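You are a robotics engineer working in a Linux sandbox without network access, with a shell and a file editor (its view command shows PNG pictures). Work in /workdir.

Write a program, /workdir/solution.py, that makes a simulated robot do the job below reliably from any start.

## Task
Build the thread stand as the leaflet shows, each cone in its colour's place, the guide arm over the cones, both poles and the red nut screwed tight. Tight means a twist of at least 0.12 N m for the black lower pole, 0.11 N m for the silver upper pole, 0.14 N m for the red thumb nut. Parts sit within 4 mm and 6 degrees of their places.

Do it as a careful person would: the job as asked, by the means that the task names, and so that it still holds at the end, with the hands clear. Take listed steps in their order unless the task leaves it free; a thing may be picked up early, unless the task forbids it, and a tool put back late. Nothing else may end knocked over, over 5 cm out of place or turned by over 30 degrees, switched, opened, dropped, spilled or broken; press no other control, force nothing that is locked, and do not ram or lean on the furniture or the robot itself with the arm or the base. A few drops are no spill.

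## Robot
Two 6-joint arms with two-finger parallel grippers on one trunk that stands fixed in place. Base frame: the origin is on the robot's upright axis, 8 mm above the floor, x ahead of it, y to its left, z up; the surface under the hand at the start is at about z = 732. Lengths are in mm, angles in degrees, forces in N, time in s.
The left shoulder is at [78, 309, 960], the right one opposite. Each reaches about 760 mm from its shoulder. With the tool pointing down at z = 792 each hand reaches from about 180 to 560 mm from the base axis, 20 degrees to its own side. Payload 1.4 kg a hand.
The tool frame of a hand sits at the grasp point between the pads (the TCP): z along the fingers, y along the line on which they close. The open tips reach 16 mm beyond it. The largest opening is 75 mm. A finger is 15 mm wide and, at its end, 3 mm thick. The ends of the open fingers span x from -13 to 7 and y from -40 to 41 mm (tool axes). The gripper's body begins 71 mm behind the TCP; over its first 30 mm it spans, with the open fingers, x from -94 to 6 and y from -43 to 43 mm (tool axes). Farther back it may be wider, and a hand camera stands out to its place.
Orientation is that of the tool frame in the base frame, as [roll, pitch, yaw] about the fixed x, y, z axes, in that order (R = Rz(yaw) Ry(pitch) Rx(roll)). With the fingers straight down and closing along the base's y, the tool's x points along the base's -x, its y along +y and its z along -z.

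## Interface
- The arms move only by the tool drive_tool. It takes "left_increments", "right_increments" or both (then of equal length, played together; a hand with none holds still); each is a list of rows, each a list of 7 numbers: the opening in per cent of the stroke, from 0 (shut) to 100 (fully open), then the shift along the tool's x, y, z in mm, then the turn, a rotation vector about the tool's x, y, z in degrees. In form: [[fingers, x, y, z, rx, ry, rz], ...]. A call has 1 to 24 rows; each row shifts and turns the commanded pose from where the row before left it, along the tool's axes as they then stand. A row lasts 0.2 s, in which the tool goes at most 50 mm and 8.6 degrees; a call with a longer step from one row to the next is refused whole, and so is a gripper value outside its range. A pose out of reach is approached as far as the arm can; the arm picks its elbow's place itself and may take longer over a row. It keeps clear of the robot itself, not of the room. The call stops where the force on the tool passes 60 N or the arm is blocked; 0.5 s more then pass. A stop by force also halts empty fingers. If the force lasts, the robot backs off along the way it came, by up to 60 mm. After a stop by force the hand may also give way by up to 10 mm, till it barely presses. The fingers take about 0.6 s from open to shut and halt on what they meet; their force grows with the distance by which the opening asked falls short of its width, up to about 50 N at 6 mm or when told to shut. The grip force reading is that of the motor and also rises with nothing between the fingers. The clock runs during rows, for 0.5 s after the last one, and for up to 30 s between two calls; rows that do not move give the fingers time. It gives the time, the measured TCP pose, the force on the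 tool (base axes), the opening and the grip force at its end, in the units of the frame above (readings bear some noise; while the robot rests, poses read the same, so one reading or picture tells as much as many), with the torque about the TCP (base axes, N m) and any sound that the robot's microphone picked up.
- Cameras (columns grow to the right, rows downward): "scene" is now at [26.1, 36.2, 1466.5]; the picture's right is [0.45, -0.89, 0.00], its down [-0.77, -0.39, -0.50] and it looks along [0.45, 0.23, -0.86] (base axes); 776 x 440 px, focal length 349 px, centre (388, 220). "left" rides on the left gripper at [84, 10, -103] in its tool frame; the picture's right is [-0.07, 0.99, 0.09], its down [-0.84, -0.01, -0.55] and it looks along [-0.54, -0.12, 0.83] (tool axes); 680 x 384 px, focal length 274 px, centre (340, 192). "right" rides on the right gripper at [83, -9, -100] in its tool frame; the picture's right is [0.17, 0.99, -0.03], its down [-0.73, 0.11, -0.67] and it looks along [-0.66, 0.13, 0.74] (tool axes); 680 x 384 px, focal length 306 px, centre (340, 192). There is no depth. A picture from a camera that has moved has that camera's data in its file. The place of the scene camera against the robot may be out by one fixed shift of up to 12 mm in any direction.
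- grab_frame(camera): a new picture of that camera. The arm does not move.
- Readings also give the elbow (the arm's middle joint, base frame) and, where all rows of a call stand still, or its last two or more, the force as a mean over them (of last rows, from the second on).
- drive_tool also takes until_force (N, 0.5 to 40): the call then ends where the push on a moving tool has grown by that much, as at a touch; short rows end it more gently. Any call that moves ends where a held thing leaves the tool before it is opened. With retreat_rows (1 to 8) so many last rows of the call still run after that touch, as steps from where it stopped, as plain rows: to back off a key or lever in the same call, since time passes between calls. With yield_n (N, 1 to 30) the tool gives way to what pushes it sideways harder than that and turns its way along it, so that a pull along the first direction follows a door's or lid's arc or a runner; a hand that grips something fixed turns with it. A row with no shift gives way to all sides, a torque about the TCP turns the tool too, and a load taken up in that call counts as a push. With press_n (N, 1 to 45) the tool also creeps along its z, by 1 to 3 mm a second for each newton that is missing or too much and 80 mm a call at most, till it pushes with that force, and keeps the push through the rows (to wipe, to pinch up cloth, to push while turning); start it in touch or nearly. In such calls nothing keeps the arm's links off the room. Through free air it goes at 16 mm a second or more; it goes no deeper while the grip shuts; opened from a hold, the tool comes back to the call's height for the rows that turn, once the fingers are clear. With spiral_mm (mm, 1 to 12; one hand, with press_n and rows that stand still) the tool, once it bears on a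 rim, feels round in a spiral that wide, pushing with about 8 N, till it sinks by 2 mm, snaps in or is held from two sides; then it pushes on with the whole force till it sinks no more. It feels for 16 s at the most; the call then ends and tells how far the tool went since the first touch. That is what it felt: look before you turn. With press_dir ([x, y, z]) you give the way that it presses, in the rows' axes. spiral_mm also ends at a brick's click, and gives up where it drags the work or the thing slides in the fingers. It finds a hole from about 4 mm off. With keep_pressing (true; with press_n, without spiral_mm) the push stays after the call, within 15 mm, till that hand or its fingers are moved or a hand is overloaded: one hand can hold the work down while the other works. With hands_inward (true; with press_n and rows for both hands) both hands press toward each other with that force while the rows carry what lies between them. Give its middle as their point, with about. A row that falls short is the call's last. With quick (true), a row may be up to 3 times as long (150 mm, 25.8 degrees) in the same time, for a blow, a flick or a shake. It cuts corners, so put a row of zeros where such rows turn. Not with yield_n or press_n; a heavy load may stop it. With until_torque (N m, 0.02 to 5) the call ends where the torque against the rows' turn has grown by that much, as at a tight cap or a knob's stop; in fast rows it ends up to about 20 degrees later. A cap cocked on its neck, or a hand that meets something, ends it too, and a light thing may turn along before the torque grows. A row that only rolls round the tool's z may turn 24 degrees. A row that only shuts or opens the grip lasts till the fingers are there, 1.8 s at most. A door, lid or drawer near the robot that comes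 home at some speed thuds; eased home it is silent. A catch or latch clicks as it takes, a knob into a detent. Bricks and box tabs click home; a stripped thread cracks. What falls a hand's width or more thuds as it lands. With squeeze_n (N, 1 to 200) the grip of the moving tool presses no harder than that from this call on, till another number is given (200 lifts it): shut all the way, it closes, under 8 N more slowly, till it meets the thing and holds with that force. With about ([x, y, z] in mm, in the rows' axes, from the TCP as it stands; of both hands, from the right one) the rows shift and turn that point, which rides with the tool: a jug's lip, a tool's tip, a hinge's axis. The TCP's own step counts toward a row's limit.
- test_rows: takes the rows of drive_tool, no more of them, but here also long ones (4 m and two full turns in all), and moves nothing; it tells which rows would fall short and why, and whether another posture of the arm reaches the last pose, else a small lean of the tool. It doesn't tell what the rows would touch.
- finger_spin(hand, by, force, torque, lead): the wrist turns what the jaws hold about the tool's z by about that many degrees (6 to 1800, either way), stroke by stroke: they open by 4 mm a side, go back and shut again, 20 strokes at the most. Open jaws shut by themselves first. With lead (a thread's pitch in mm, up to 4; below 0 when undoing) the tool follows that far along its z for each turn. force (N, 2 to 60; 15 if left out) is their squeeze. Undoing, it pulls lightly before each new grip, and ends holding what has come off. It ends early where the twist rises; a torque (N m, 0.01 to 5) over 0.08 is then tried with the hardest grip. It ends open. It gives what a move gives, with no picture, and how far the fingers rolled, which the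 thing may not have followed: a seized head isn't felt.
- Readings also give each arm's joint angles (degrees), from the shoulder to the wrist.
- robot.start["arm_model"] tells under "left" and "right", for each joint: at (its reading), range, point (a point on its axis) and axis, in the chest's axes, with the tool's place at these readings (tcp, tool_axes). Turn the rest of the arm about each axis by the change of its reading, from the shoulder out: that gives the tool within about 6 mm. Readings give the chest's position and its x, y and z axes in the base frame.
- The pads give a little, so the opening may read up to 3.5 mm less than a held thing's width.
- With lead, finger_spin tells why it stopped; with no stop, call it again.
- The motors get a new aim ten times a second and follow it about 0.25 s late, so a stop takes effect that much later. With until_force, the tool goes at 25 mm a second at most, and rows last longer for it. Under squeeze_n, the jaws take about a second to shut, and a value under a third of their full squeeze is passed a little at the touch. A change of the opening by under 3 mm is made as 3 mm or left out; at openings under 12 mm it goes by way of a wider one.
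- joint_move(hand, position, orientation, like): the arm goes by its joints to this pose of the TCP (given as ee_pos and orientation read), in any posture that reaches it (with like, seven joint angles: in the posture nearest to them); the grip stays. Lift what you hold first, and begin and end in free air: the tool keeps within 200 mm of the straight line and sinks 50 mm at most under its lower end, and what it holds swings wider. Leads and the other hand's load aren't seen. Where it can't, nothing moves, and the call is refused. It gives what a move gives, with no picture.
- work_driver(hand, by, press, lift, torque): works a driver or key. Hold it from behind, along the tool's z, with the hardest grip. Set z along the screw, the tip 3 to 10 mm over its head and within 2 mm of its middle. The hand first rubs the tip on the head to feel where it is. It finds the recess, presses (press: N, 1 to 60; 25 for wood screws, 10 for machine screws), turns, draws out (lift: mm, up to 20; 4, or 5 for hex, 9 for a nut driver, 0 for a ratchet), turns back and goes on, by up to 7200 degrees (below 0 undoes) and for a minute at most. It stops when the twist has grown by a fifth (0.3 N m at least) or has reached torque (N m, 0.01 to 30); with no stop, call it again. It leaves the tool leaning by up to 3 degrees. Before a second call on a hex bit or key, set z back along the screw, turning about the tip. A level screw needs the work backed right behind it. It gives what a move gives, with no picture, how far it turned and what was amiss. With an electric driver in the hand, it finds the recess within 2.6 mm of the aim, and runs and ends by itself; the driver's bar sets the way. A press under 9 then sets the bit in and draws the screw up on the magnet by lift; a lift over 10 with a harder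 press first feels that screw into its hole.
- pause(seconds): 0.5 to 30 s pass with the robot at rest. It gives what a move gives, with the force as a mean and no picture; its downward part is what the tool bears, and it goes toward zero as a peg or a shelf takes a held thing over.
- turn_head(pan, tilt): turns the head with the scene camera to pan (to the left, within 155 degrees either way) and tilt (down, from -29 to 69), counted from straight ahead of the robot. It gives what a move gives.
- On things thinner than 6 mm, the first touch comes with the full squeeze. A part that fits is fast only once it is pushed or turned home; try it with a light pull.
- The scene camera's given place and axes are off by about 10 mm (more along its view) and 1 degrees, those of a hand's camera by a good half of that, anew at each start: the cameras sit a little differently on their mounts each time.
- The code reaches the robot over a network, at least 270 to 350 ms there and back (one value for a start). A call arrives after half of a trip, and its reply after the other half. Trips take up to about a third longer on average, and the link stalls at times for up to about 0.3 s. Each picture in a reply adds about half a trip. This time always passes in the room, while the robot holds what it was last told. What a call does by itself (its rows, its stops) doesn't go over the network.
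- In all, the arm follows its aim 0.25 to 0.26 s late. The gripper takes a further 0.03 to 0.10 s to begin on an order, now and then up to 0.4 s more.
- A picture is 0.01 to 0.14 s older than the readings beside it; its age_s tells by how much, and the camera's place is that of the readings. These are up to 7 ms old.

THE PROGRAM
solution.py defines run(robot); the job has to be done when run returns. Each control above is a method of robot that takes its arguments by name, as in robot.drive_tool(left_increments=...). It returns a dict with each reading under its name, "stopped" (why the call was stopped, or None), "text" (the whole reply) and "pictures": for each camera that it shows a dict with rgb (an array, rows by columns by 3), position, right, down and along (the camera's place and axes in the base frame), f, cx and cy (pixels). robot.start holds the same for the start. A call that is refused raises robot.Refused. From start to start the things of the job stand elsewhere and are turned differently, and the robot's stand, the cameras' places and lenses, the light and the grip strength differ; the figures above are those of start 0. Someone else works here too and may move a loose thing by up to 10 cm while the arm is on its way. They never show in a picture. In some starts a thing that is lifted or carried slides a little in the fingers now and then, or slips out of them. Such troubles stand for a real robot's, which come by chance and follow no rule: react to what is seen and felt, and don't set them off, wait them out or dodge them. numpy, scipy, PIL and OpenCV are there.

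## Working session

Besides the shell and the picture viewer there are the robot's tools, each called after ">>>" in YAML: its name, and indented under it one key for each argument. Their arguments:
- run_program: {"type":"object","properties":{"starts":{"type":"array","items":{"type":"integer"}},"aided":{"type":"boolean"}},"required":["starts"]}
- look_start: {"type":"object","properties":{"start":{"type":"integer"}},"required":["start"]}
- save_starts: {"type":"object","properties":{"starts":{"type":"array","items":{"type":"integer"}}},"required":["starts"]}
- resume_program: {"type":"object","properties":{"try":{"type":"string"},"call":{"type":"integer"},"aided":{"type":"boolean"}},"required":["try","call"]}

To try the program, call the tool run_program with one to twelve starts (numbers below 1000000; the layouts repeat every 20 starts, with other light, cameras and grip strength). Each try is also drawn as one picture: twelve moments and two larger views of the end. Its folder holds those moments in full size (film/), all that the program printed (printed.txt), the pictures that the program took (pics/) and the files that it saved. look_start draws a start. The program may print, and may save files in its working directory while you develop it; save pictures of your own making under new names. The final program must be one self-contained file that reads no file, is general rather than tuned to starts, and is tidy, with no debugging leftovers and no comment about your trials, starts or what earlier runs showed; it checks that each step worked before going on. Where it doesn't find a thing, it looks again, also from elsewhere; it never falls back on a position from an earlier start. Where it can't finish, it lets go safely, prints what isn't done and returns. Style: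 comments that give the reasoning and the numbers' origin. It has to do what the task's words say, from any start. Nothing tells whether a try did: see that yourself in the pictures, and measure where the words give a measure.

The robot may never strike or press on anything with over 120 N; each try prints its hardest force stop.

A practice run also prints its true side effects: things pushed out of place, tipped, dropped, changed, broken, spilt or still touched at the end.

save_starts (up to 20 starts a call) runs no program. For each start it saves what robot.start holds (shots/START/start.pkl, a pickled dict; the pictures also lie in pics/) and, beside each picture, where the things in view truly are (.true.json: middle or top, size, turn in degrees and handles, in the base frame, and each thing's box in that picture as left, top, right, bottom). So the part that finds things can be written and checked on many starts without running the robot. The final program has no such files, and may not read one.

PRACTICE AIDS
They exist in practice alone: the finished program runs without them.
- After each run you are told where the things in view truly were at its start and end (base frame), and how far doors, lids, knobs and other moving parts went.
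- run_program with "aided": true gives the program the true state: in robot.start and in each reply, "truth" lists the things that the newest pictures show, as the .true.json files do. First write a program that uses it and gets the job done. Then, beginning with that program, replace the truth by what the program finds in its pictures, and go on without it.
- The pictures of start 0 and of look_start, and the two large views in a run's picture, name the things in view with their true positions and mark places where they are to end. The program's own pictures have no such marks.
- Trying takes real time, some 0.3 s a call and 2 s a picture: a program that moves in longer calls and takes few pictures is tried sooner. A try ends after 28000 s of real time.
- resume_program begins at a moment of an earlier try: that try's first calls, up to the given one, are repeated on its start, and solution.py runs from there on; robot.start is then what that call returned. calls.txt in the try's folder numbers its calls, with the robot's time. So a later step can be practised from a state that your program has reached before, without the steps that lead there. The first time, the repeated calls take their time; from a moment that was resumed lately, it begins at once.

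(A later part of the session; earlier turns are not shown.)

```bash
cd /workdir && wc -l src/*.py && cat src/j_main.py
```

```text
   172 src/a_geom.py
   166 src/b_shapes.py
   325 src/c_kin.py
   328 src/d_world.py
   440 src/e_find.py
   224 src/f_motion.py
   186 src/g_look.py
   213 src/h_plan.py
   393 src/i_skills.py
   235 src/j_main.py
  2682 total


# ----------------------------------------------------------------------------
# The job.
# ----------------------------------------------------------------------------
def clear_hands(rig, at_any_rate=False):
    """Get both arms free of the work, put down what they still hold, and park them. A spindle that
    can't be laid flat stays in the hand, unless it has to go; then it is left to sink from a slant."""
    world = rig.world
    for hand in sorted(HANDS, key=lambda hand: world.held(hand) is not None):
        arm = rig.arms[hand]
        with suppress(Trouble):
            check_hold(rig, hand)
        rig.relax(hand)
        thing = world.held(hand)
        if thing is None and rig.opening[hand] == 0:
            rig.fingers(hand, min(STROKE, arm.gap + 15))
        room, T = Room(world, hand), arm.pose()
        if room.around(arm.q) < 10:
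            ways = [shifted(T, Z * up) for up in (30, 60, 110)] + [backed_off(T)] * (thing is None)
            with suppress(Trouble):
                rig.line(hand, max(ways, key=lambda way: room.along([between(T, way, 0.8), way], enough=20)), step=8)
        for tilt in rests(thing) + [75, 60, 45] * (at_any_rate and thing.kind == "spindle") if thing else ():
            if world.held(hand):
                for stop in sorted(table_stops(world, thing, [tilt], [rig.holds[hand]]), key=lambda stop: stop.cost):
                    with suppress(NoWay):
                        if stop.ways and world.held(hand):
                            set_down(rig, hand, stop)
        with suppress(NoWay):
            rig.park(hand)


def persist(rig, step, *arguments, tries=8):
    """Do a step; after trouble, get clear, look again and repeat it."""
    for done in range(1, tries + 1):
        try:
            return step(rig, *arguments)
        except Trouble as trouble:
            if done == tries:
                raise
            print("Trying again:", trouble)
            with suppress(Trouble):
                clear_hands(rig, done > 1)
            overlook(rig)


def set_aside(rig, thing, reserved=()):
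    """Move a loose part to a free place on the table."""
    source = Stop(rig.world, thing, thing.pose(), 30)
    stops = table_stops(rig.world, thing, rests(thing), reserved=reserved)
    carry = min((easiest_carry(source, stop) for stop in stops), key=lambda carry: carry.cost, default=None)
    if carry is None or carry.hold is None:
        raise Trouble("no hand can set the %s aside" % thing.kind)
    debug("aside", thing.kind, thing.pose()[:3, 3], carry.hold, carry.target.pose[:3, 2:].T)
    take(rig, thing, carry)
    set_down(rig, carry.hold.hand, carry.target)


def unload(rig, carrier):
    """Move what lies on the guide arm or the foot to the table."""
    for thing in loose_parts(rig.world):
        if thing in rig.world.things and thing.kind not in CARRIERS:
            if carrier.shape.distance(apply(inv(carrier.pose()), thing.point(thing.shape.cloud))).min() < 2:
                set_aside(rig, thing)


FARTHEST_STUD = 600     # mm from a shoulder; by the arm's model, the top of the stand is out of reach beyond 630
FOOT_LEEWAY = 38        # mm that the foot may be slid: well inside the 5 cm that the task allows


def draw_foot_closer(rig, origin):
    """Slide a foot that stands too far away toward the nearer arm, by its boss."""
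    world, foot = rig.world, rig.world.one("foot")
    T = foot.pose()
    root = rig.arms[nearest_hand(foot.point(foot.axis))].frames()[0, :3, 3]
    away = level(foot.point(foot.axis) - root)
    others = np.vstack([t.point(t.shape.cloud) for t in world.things if t is not foot])
    shifts = [np.zeros(3)] + [shift for length in (14, 21, 29, FOOT_LEEWAY - 2) for shift in ring(length, 0, 24)
                              if norm(level(T[:3, 3] + shift - origin)) < FOOT_LEEWAY
                              and foot.shape.distance(apply(inv(shifted(T, shift)), others) / foot.scale()).min() > 10]
    shift = min(shifts, key=lambda shift: norm(away + shift))
    if norm(away) < FARTHEST_STUD or norm(away + shift) > norm(away) - 12:
        return
    carry = easiest_carry(Stop(world, foot, T, 0), Stop(world, foot, shifted(T, shift), 0))
    if carry.hold:
        hand, arm = carry.hold.hand, rig.arms[carry.hold.hand]
        debug("draw", norm(away), shift, carry.hold)
        take(rig, foot, carry)
        goal = shifted(arm.pose(), shift)
        rig.line(hand, goal, step=3, touching=True)
        # It takes about 10 N, for which the soft arm has to aim a centimetre farther.
        lag = level(goal[:3, 3] - arm.pose()[:3, 3])
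        rig.line(hand, shifted(goal, unit(lag) * min(norm(lag), 14)), step=2, touching=True)
        let_go(rig, hand, world.table, shifted(T, level(foot.pose()[:3, 3] - T[:3, 3])))
        rig.park(hand)
        overlook(rig)
        if not confirm(rig, hand, foot):
            raise Trouble("the foot doesn't show where it was slid to")
        debug("drawn", foot.pose()[:3, 3] - T[:3, 3], apart(T, foot.pose()))


def stand_before(foot, kind):
    """The bodies of the stand as far as it may be built when a part of this kind is fetched."""
    upper = BOSS_TOP + LOWER_SHOULDER
    stages = [("lower pole", [FOOT_STUD], BOSS_TOP), ("spindle", FOOT_HOLES, SPINDLE_REST),
              ("dish", FOOT_HOLES, FOOT_TOP), (CONES[0], FOOT_HOLES, CONE_REST), ("upper pole", [FOOT_STUD], upper),
              ("guide arm", [np.subtract(FOOT_STUD, GUIDE_HUB)], upper + UPPER_SHOULDER)]
    count = {"lower pole": 0, "spindle": 2, "dish": 3, "centre": 3, "guide arm": 5, "nut": 6, "eyelet": 6}.get(kind, 4)
    return [(SHAPES[part], pose(foot.pose()[:3, :3], foot.point((*at, z))), foot.scale())
            for part, places, z in stages[:count] for at in places]


def clear_site(rig):
    """Bring forward the parts that the growing stand would shut in."""
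    world, foot = rig.world, rig.world.one("foot")
    unload(rig, foot)
    for thing in loose_parts(world):
        if thing in world.things and norm(thing.point(thing.axis) - foot.point(foot.axis)) < 260:
            stand = stand_before(foot, thing.kind)
            later = Stop(world, thing, thing.pose(), 30, reserved=stand).cost
            if later > 45 and later > Stop(world, thing, thing.pose(), 30).cost + 35:
                set_aside(rig, thing, stand)


def fit_part(rig, seat):
    """Bring a loose part of the right kind to a seat. Returns it."""
    world, kind = rig.world, seat.kind
    overlook(rig)
    for _ in range(6):
        if not look_for(rig, kind, 1 + sum(t.built for t in world.all(kind))):
            raise Trouble("no loose %s can be found" % kind)
        loose = [t for t in world.all(kind) if not t.built]
        if kind == "guide arm":
            unload(rig, loose[0])
        goal = Stop(world, loose[0], seat.pose(loose[0], seat.free), seat.free + 18)
        hand = next((hand for hand in HANDS if world.held(hand) in loose), None)
        if hand is None:
            loose.sort(key=lambda thing: plan_carry(world, thing, goal, False).cost if len(loose) > 1 else 0)
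            plans = ((thing, plan_carry(world, thing, goal)) for thing in loose)
            thing, carry = next(((thing, carry) for thing, carry in plans if carry.cost < np.inf), (None, None))
            if carry is None:
                raise Trouble("no hand can bring a %s to its seat" % kind)
            debug(kind, thing.pose()[:3, 3], "%.0f" % carry.cost, carry.hold, carry.target is goal or carry.target.pose[:3, 2:].T)
            hand = carry.hold.hand
            take(rig, thing, carry)
            if carry.target is not goal:
                set_down(rig, hand, carry.target)
                continue
        if rig.holds[hand] not in goal.ways:
            raise Trouble("the seat of the %s is out of reach" % kind)
        thing = world.held(hand)
        leave(rig, hand, seat, insert(rig, hand, seat, goal.ways[rig.holds[hand]][1]))
        return thing
    raise Trouble("the %s doesn't get to its seat" % kind)


def fit_row(rig, seats):
    """Fill three seats, the farthest first, so that no hand has to reach over a finished one."""
    far = sorted(seats, key=lambda seat: -min(norm(seat.entry() - root) for root in ROOTS.values()))
    parts = {seat: persist(rig, fit_part, seat) for seat in far}
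    return [parts[seat] for seat in seats]


def on_spindles(kinds, spindles, rest):
    """Seats on the spindles for parts that come to rest so high over the foot's underside."""
    return [Seat(kind, spindle, Z * SPINDLE_LENGTH, SPINDLE_LENGTH + SPINDLE_REST - rest)
            for kind, spindle in zip(kinds, spindles)]


ALLOWED = (1.6, 2, 4)


def clamp_guide(rig, guide, nut, seat):
    """Square the guide arm and tighten the nut; again, if that has taken the arm too far along.
    At 2 degrees, the outer eyelets would be 4 mm beside their cones."""
    for allowed in ALLOWED:
        if nut.twist is not None:
            persist(rig, ease, nut, tries=3)
        persist(rig, square, guide, tries=3)
        persist(rig, screw, nut, seat, tries=3)
        if abs(persist(rig, skew, guide, tries=2)) < allowed:
            return
    raise Trouble("the guide arm stays askew")


STEPS = ("finding the kit", "the lower pole", "the spindles", "the dishes", "the centres", "the cones",
         "the upper pole", "the guide arm", "the nut", "the eyelets")


def build(rig):
    """The leaflet's steps in its order; yields after each of STEPS."""
    cones = persist(rig, survey, tries=3)
    foot = rig.world.one("foot")
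    for origin in [foot.pose()[:3, 3]] * 2:       # twice, as the pads may slip off the tapered boss
        persist(rig, draw_foot_closer, origin, tries=3)
    persist(rig, clear_site, tries=4)
    yield
    seat = Seat("lower pole", foot, (*FOOT_STUD, STUD_TOP), *THREADS["lower pole"])
    lower = persist(rig, fit_part, seat)
    persist(rig, screw, lower, seat, tries=3)
    yield
    spindles = fit_row(rig, [Seat("spindle", foot, (*at, FOOT_TOP), FOOT_TOP - SPINDLE_REST) for at in FOOT_HOLES])
    yield
    for kinds, rest in ((["dish"] * 3, FOOT_TOP), (["centre"] * 3, CENTRE_REST), (cones, CONE_REST)):
        fit_row(rig, on_spindles(kinds, spindles, rest))
        yield
    seat = Seat("upper pole", lower, Z * LOWER_TOP, *THREADS["upper pole"])
    upper = persist(rig, fit_part, seat)
    persist(rig, screw, upper, seat, tries=3)
    yield
    guide = persist(rig, fit_part, Seat("guide arm", upper, Z * UPPER_TOP, UPPER_TOP - UPPER_SHOULDER))
    yield
    seat = Seat("nut", upper, Z * UPPER_TOP, *THREADS["nut"])
    nut = persist(rig, fit_part, seat)
    persist(rig, screw, nut, seat, 1.5, tries=3)
    clamp_guide(rig, guide, nut, seat)
    yield
    fit_row(rig, [Seat("eyelet", guide, (*at, GUIDE_TOP), EYELET_STEM) for at in GUIDE_HOLES])
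    # A push at the bar's end can ease the threads below it. A twist of the nut passes through all three.
    persist(rig, screw, nut, seat, tries=3)
    persist(rig, skew, guide, tries=2)
    yield


def run(robot):
    rig, done = Rig(robot), 0
    try:
        for _ in build(rig):
            done += 1
        twists = ["%s %.2f N m" % (t.kind, t.twist) for t in rig.world.things if t.twist is not None]
        print("The thread stand is built. Tightened to: %s." % ", ".join(twists))
    except Exception as error:      # whatever it is, the hands have to be got clear
        print("Stopped: %s. Not done: %s." % (error, ", ".join(STEPS[done:])))
    with suppress(Trouble):
        clear_hands(rig, True)
```

```bash
cd /workdir && cat src/i_skills.py
```

```text
# ----------------------------------------------------------------------------
# Taking, setting down, inserting and screwing.
# ----------------------------------------------------------------------------
def check_hold(rig, hand):
    """The pads give, so the opening reads up to 3.5 mm less than the part's width."""
    thing = rig.world.held(hand)
    if thing and rig.arms[hand].gap < GRIPS[thing.kind].width * 0.8 - 3.5:
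        thing.put(rig.world.table, pose(p=level(thing.pose()[:3, 3])), np.zeros(6))
        rig.world.miss(thing)
        raise Trouble("the %s slipped out of the fingers" % thing.kind)


def reach_for(rig, hand, thing, tool):
    """Bring the open fingers round a part, looking at it on the way. tool() is the pose for it."""
    world, gap, planned = rig.world, GRIPS[thing.kind].gap, tool()
    rig.park(OTHER[hand])
    rig.fingers(hand, gap)
    if not thing.built:
        look_at(rig, hand, thing, 30, 260)
    for attempt in range(4):
        if thing not in world.things or apart(planned, tool())[0] > 20:
            raise Trouble("the %s is no longer where it was" % thing.kind)
        aim = backed_off(tool())
        rig.go(hand, aim)
        view = rig.look(hand)
        if thing not in view.found and not attempt:
            if not confirm(rig, hand, thing) and thing in world.things and thing.parent is world.table:
                world.dismiss(thing)
        elif thing in world.things and apart(aim, backed_off(tool()))[0] < 4:
            break
    if thing not in world.things or Room(world, hand, [thing], True).along([backed_off(tool()), tool()], gap) < 1:
        raise Trouble("the way to the %s isn't free" % thing.kind)
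    if rig.line(hand, between(backed_off(tool()), tool(), 0.3), tool(), step=8):
        raise Trouble("the hand met something beside the %s" % thing.kind)
    rig.look(hand)
    if thing not in world.things:
        raise Trouble("the %s is no longer where it was" % thing.kind)
    rig.settle(hand, tool(), 0.8, 0.9)


def grasp(rig, hand, thing):
    """Shut slowly at first; at full speed, the pad that arrives first flicks a light part aside."""
    grip = GRIPS[thing.kind]
    rig.fingers(hand, 0, squeeze_n=6)
    if grip.width < 12:     # so nearly shut, the gripper takes up a new squeeze only by way of a wider opening
        rig.fingers(hand, 12, squeeze_n=grip.squeeze)
    rig.fingers(hand, 0, squeeze_n=grip.squeeze)


def take(rig, thing, carry):
    hold, grip = carry.hold, GRIPS[thing.kind]
    hand, arm, yaw = hold.hand, rig.arms[hold.hand], carry.source.ways[hold][1]

    def tool():
        stance = min(stances(thing.pose(), arm.root), key=lambda stance: abs(wrap(stance[0] - yaw)))
        return hold.tool(thing, thing.pose(), *stance)

    reach_for(rig, hand, thing, tool)
    grasp(rig, hand, thing)
    # The pads centre the part between them, and may square one that leans.
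    local = inv(arm.pose()) @ thing.pose()
    askew = swing(local[:3, 2], local[:3, 2] * (1, 0, 1)) * (tilt_of(thing.pose()) > 5)
    local = turned(local, askew / 2, Z * (15 - hold.bite))
    local[1, 3] -= apply(local, (thing.axis + Z * hold.height) * thing.scale())[1]
    thing.put(arm, local, np.zeros(6))
    thing.loosen(thing.doubt(Z * 8, (0.5, 0.2, 0.5), np.add((0.6, 1.0, 0.6), norm(askew) / 2)))
    if abs(carry.source.ways[hold][2]) > FALLEN:
        thing.loosen(thing.leeway())
    rig.holds[hand] = hold
    check_hold(rig, hand)
    stopped = rig.line(hand, shifted(arm.pose(), Z * grip.lift), step=7)
    check_hold(rig, hand)
    if stopped:
        raise Trouble("the %s doesn't come free" % thing.kind)


def over(thing, T, yaw, lean=0.0):
    """The tool pose that brings a held part to T. A round part may head any way, so the hand heads to yaw."""
    local = thing.relative()
    axis = local[:3, 2]
    across = unit(Y - axis * axis[1])
    R = turn(Z * yaw) @ turn(Y * lean) @ np.array([np.cross(across, axis), across, axis])
    if thing.kind == "guide arm":
        R = turn(Z * (heading(T[:3, 0]) - heading(R @ local[:3, 0]))) @ R
    mouth = thing.axis * thing.scale()
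    return pose(R, apply(T, mouth) - R @ apply(local, mouth))


def let_go(rig, hand, parent, T):
    """Open the fingers and draw back; the part stays on parent, about at T."""
    thing = rig.world.held(hand)
    rig.relax(hand)
    rig.fingers(hand, GRIPS[thing.kind].gap)
    thing.put(parent, inv(parent.pose()) @ T, lying(0, thing.kind in CARRIERS or on_its_side(T)))
    thing.loosen(thing.leeway())
    withdraw(rig, hand)


def withdraw(rig, hand):
    rig.line(hand, backed_off(rig.arms[hand].pose()), step=8)


def set_down(rig, hand, stop):
    """Put the held part on the table."""
    world, thing = rig.world, rig.world.held(hand)

    def aim(up):
        T = over(thing, stop.pose, *stop.ways[rig.holds[hand]][1:])
        lowest = apply(T, [*apply(thing.relative(), thing.shape.cloud * thing.scale()), *TIP_CORNERS])[:, 2].min()
        return shifted(T, Z * (world.table_z() + up - lowest))

    rig.go(hand, aim(25))
    rig.look(hand)
    rig.line(hand, aim(5), step=6)
    rig.settle(hand, aim(4), 2, 2)
    rig.line(hand, aim(-2.5), step=2, touching=True)
    check_hold(rig, hand)
    let_go(rig, hand, world.table, stop.pose)
    rig.look(hand)


ENTERED = 3.6       # mm; a part that is caught on the rim seems to sink by up to 3 mm, as the arm bends


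def insert(rig, hand, seat, yaw):
    """Line the held part up over its seat, and lower it until it rests there. Returns the cameras that see it."""
    world, arm, thing = rig.world, rig.arms[hand], rig.world.held(hand)

    def aim(sunk, aside=0.0):
        return shifted(over(thing, seat.pose(thing, sunk), yaw), aside)

    def sunk():
        return (seat.entry() - thing.point(thing.axis))[2]

    def lower(to, aside, step):
        rig.line(hand, aim(to, aside), step=step, touching=True, until_force=22)
        trace(rig, hand, "lower %.0f" % to, thing, seat)

    def stir(to, aside):
        """Circle and rock while pushing; that finds a mouth close by and frees a part that is cocked in it.
        A blocked hand creeps forward by about as much as it lacks in depth, so the aim swings back by that.
        It ends turning clockwise, so as not to undo a thread that has taken."""
        T, back = aim(to, aside), ahead * np.clip(to - sunk(), 0, 5)
        rig.line(hand, *[shifted(turned(T, Z * -4 * np.sin(a * RAD), seat.entry()),
                                 turn(Z * a) @ X * 1.7 - back * np.sin(a * RAD / 6))
                         for a in range(0, 1080, 60)], shifted(T, -back / 4), step=3.5, touching=True)
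        trace(rig, hand, "stir %.0f" % to, thing, seat)

    def enter(attempt):
        """A part that lands on the rim skates forward as the wrist bends, so aim short of the hole.
        Later attempts go round that aim, in case the pictures are a little off."""
        aside = -ahead * (1.1 if attempt or thing.kind == "eyelet" else 0.6)
        aside += 0.45 * np.sqrt(max(attempt - 1, 0)) * turn(Z * 137.5 * attempt) @ ahead
        rig.line(hand, aim(-5, aside), step=5, until_force=22)
        rig.look(hand)
        rig.settle(hand, aim(-3, aside), 0.6)
        trace(rig, hand, "hover", thing, seat)
        lower(min(seat.free + 3, 6), aside, 2)
        if sunk() < ENTERED:
            stir(min(seat.free + 3, 6), aside)

    def push_home():
        """It follows a leaning spindle, which is where it should be at the bottom."""
        aside = level(seat.on.point(seat.at - Z * seat.free) - seat.entry())
        if seat.free > 25 and sunk() < seat.free - 12:
            lower(seat.free - 12, aside, 5)
            if sunk() > seat.free - 18:
                rig.aims.pop(hand, None)        # what it lacks here is sag, not pressure
        if sunk() > seat.free - 18:
            lower(seat.free + 3.5, aside - ahead, 3)
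        if sunk() < seat.free - 1:
            stir(min(seat.free + 3.5, sunk() + 8), aside)

    def beside():
        return norm(level(seat.entry() - thing.point(thing.axis)))

    def thread_holds():
        """A light pull tells whether the thread has taken; a long one would tip the stand."""
        before = sunk()
        rig.line(hand, shifted(arm.pose(), Z * 8), step=2, touching=True)
        look()
        trace(rig, hand, "pulled", thing, seat)
        holds = sunk() > max(before - 2, seat.free - 3) and beside() < 3
        rig.relax(hand)
        return holds

    def look():
        check_hold(rig, hand)
        return [t for camera in cameras for t in rig.look(camera).found]

    def across(y, p, d):
        return abs(abs(wrap(y - yaw)) - 90) / 2 + abs(p - 25) / 2 + d / 4

    rig.go(hand, aim(-18))
    if seat.on.kind == "spindle":
        seat.on.loosen(0.5 * seat.on.leeway()[:, 3:])       # it rocks in its hole
    # The hand's own camera can't tell how far out the part is; the other one, from the side, can.
    way = [body for T in (aim(seat.free), aim(seat.free / 2), backed_off(aim(seat.free)))
           for body in world.arm_bodies(hand, arm.solve(T), STROKE)]
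    cameras, ahead, held = [hand], turn(Z * yaw) @ X, thing.relative()
    if thing.kind not in CONES and watch(rig, OTHER[hand], seat.entry() + Z * 2, across, way):
        cameras.append(OTHER[hand])
    stuck = False
    for attempt in range(10):
        if seat.on not in look() and seat.on.kind in CARRIERS and seat.on not in rig.look("scene").found:
            raise Trouble("the %s isn't where it was" % seat.on.kind)
        if apart(held, thing.relative())[1] > 18 and not stuck:
            raise Trouble("the %s has turned in the fingers" % thing.kind)
        if stuck:
            stir(min(seat.free + 3.5, sunk() + 6), 0)
        else:
            enter(attempt)
        if seat.free > 5 and sunk() > ENTERED:
            push_home()
        rig.relax(hand)
        if seat.on.kind == "guide arm":
            seat.on.loosen(0.1 * seat.on.leeway()[:, 5:])       # the poles twist a little under a push
        look()
        trace(rig, hand, "rest", thing, seat)
        # The nut hardly sinks, but the stud's chamfer centres it.
        short = 2.2 if thing.kind == "nut" and beside() < 1 else np.clip(0.6 * seat.free, 1.3, 3)
        near = beside() < np.clip(0.8 * seat.free, 2, 9)
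        if near and -short < sunk() - seat.free < 2.5 + 0.1 * seat.free:
            return cameras
        if thing.kind in THREADS and sunk() > seat.free - 3 and thread_holds():
            return cameras
        # One that sticks part way in is cocked; the new pictures tell how to straighten it.
        stuck = near and 2.2 < sunk() < seat.free and attempt % 3 < 2
        if not stuck or attempt == 9:
            rig.line(hand, shifted(arm.pose(), Z * (max(sunk(), 0) + 9)), step=5)
        if attempt % 2:
            thing.loosen(thing.leeway())        # it may have slid in the fingers
    raise Trouble("the %s doesn't find its seat" % thing.kind)


def leave(rig, hand, seat, cameras):
    """Let go of a part in its seat, and see that it stays there."""
    world, thing = rig.world, rig.world.held(hand)
    T = seat.pose(thing, seat.free)
    thing.built = True
    let_go(rig, hand, seat.on.root(), T)
    if seat.free > 10:      # it went down so far on its pin that it can't have come off
        rig.look(hand)
        trace(rig, hand, "left", thing, seat)
        return
    thing.loosen(lying(1.5, height=1))
    seen = [thing in rig.look(camera).found for camera in cameras]
    trace(rig, hand, "left", thing, seat)
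    if not any(seen) and not confirm(rig, hand, thing):
        world.forget(thing)
        raise Trouble("the %s doesn't show in its seat" % thing.kind)
    off = norm((thing.pose() - seat.pose(thing, seat.free))[:3, 3] * (1, 1, thing.kind not in THREADS))
    if off > max(2.8, seat.free - 1):
        thing.built = False
        raise Trouble("the %s sits beside its seat" % thing.kind)


def twist(rig, hand, thing, by, down=0.0, **options):
    """Turn the hand clockwise about a part's axis. Returns the torque against it at the end, in N m."""
    T, about, count = shifted(rig.arms[hand].pose(), -Z * down), thing.pose()[:3, 3], int(abs(by) / 7) + 1
    rig.line(hand, *[turned(T, -Z * by * (i + 1) / count, about) for i in range(count)], touching=down > 0, **options)
    lever = rig.arms[hand].pose()[:3, 3] - about
    return rig.reply[hand + "_ft_torque"][2] + np.cross(lever / 1000, rig.reply[hand + "_force"])[2]


LEAD = 1.25         # mm a turn: the studs are M8
TIGHT = 0.2         # N m beyond the arm's friction: the task's 0.11 to 0.14, and room for the reading's error
DRAG = 1.3          # degrees by which tightening the nut takes the guide arm along


def screw(rig, thing, seat, short=-np.inf):
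    """Turn a part that sits on its thread until it is down and tight, or only until it is short mm from that."""
    hold, first, last = plan_strokes(rig.world, thing)
    hand, arm, grip, friction = hold.hand, rig.arms[hold.hand], GRIPS[thing.kind], seat.friction
    debug("strokes", (hold, first, last))

    def tool():
        return hold.tool(thing, thing.pose(), first)

    def left_to_go():
        return seat.depth - (seat.entry() - thing.pose()[:3, 3])[2]

    def regrip(sunk):
        rig.relax(hand)
        rig.fingers(hand, grip.width + 13)
        twist(rig, hand, thing, wrap(yaw_of(arm.pose()) - first))
        thing.local = shifted(thing.local, -Z * np.clip(left_to_go(), 0, sunk))
        thing.loosen(lying(0, height=0.3))
        rig.look(hand)
        rig.settle(hand, tool(), 1.2, 1.6)

    def tighten():
        """A stop on torque lets the arm spring back, which can undo the thread. So end with
        small steps that only go forward; the pads slip before anything can strip. Returns the twist reached."""
        twists = []
        while len(twists) < 8 and (len(twists) < 2 or min(twists[-2:]) < 1.4 * TIGHT):
            twists.append(twist(rig, hand, thing, 5) - np.median(friction))
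        debug(" final", np.array(twists), left_to_go(), np.median(friction))
        return sorted(twists[-4:])[-2]

    reach_for(rig, hand, thing, tool)
    lead, stalls, idle, slips = LEAD * (first - last) / 360, 2 * (thing.twist is not None), 0, 0
    for stroke in range(int((max(left_to_go(), 0) + 6) / lead) + 12):
        if left_to_go() < short:
            break
        if not stroke:
            grasp(rig, hand, thing)
        down = (stalls > 1 or idle > 3) and left_to_go() < 2
        squeeze = min(grip.squeeze + 9 * (slips + down), HARD)
        if rig.fingers(hand, 0, squeeze_n=squeeze) < 0.8 * grip.width - 3.5:
            raise Trouble("the %s isn't between the fingers" % thing.kind)
        if down:
            # Poor pads slip on a thin pole before the reading is sure. The nut is twice as wide,
            # and the twist that it is given later passes through both poles.
            reached, slips = tighten(), slips + 1
            enough = TIGHT * (1.4 if squeeze < 50 else 1)
            if reached > enough or (slips > 3 and thing.kind != "nut" and left_to_go() < 1):
                thing.twist, local = reached, inv(thing.parent.pose()) @ seat.pose(thing, seat.depth)
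                thing.put(thing.parent, local, lying(0.2, 0, 0.3, 0.2))
                break
            stalls, idle = 1, 2
            regrip(0)
            continue
        # A light push lets the thread take.
        torque = twist(rig, hand, thing, first - last, 3.0 * (stroke < 2 and left_to_go() > 2), until_torque=0.25)
        stalls = stalls + 1 if rig.reply["stopped"] or torque > np.median(friction) + TIGHT else 0
        debug(" stroke", stroke, "%.2f %.1f" % (torque, left_to_go()), thing.match, rig.reply["stopped"])
        idle += left_to_go() < 0.1
        if not stalls and left_to_go() > 1:
            friction.append(torque)
        regrip(lead)
    else:
        raise Trouble("the %s doesn't get tight" % thing.kind)
    rig.fingers(hand, grip.gap)
    withdraw(rig, hand)


def ease(rig, nut):
    """Undo the nut by 30 degrees, of which the soft arm loses about half."""
    hold, first, last = plan_strokes(rig.world, nut)
    reach_for(rig, hold.hand, nut, lambda: hold.tool(nut, nut.pose(), last))
    grasp(rig, hold.hand, nut)
    rig.fingers(hold.hand, 0, squeeze_n=HARD)
    nut.twist = None
    twist(rig, hold.hand, nut, max(-30, last - first))
    rig.fingers(hold.hand, GRIPS["nut"].gap)
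    withdraw(rig, hold.hand)


def skew(rig, guide):
    """How far the guide arm's bar is turned from the row of cones. That shows best from above, to the head."""
    for hand in HANDS:
        rig.park(hand)
    guide.parent.loosen(lying(0, 0.3, 0))
    for swing_by in (1, 4):
        guide.loosen(swing_by * guide.leeway()[:, 5:])
        guide.steady = False
        if guide in overlook(rig).found or confirm(rig, nearest_hand(guide.pose()[:3, 3]), guide):
            debug(" skew", wrap(heading(guide.relative()[:3, 0])))
            return wrap(heading(guide.relative()[:3, 0]))
    raise Trouble("the guide arm doesn't show over the cones")


def square(rig, guide):
    """The guide arm swings freely until the nut is tight. If it stands askew, shut the fingers
    lightly where its bar or its spoke should be. At its ends, a degree makes 2 mm."""
    world = rig.world
    for allowed in (0.7, 0.9, 1.1, 1.3, 1.5, 3):
        off = skew(rig, guide) - DRAG
        if abs(off) < allowed:
            return
        confirm(rig, nearest_hand(guide.pose()[:3, 3]), guide)
        T = turned(guide.pose(), -Z * np.clip(off, -15, 15), guide.point(guide.axis))
        rooms = {hand: Room(world, hand, close_work=True) for hand in HANDS}
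        pinches = [(hand, tool_at(apply(T, at), heading(T[:3, 0]) + spin + back, pitch, 6))
                   for at, spin in (((0, -8, 2), 90), ((-70, -36.8, 2), 0), ((70, -36.8, 2), 0))
                   for hand, back, pitch in itertools.product(HANDS, (0, 180), (24, 36, 48))]
        costs = [access_cost(rooms[hand], tool, STROKE, 10) for hand, tool in pinches]
        if min(costs) == np.inf:
            continue
        hand, tool = pinches[np.argmin(costs)]
        rig.park(OTHER[hand])
        rig.fingers(hand, STROKE)
        rig.go(hand, backed_off(tool))
        rig.line(hand, tool, step=8)
        rig.look(hand)
        rig.settle(hand, tool, 0.5)
        for opening in (55, 40, 28, 0, 45):
            rig.fingers(hand, opening, squeeze_n=6)
        withdraw(rig, hand)
    raise Trouble("the guide arm stays askew")
```

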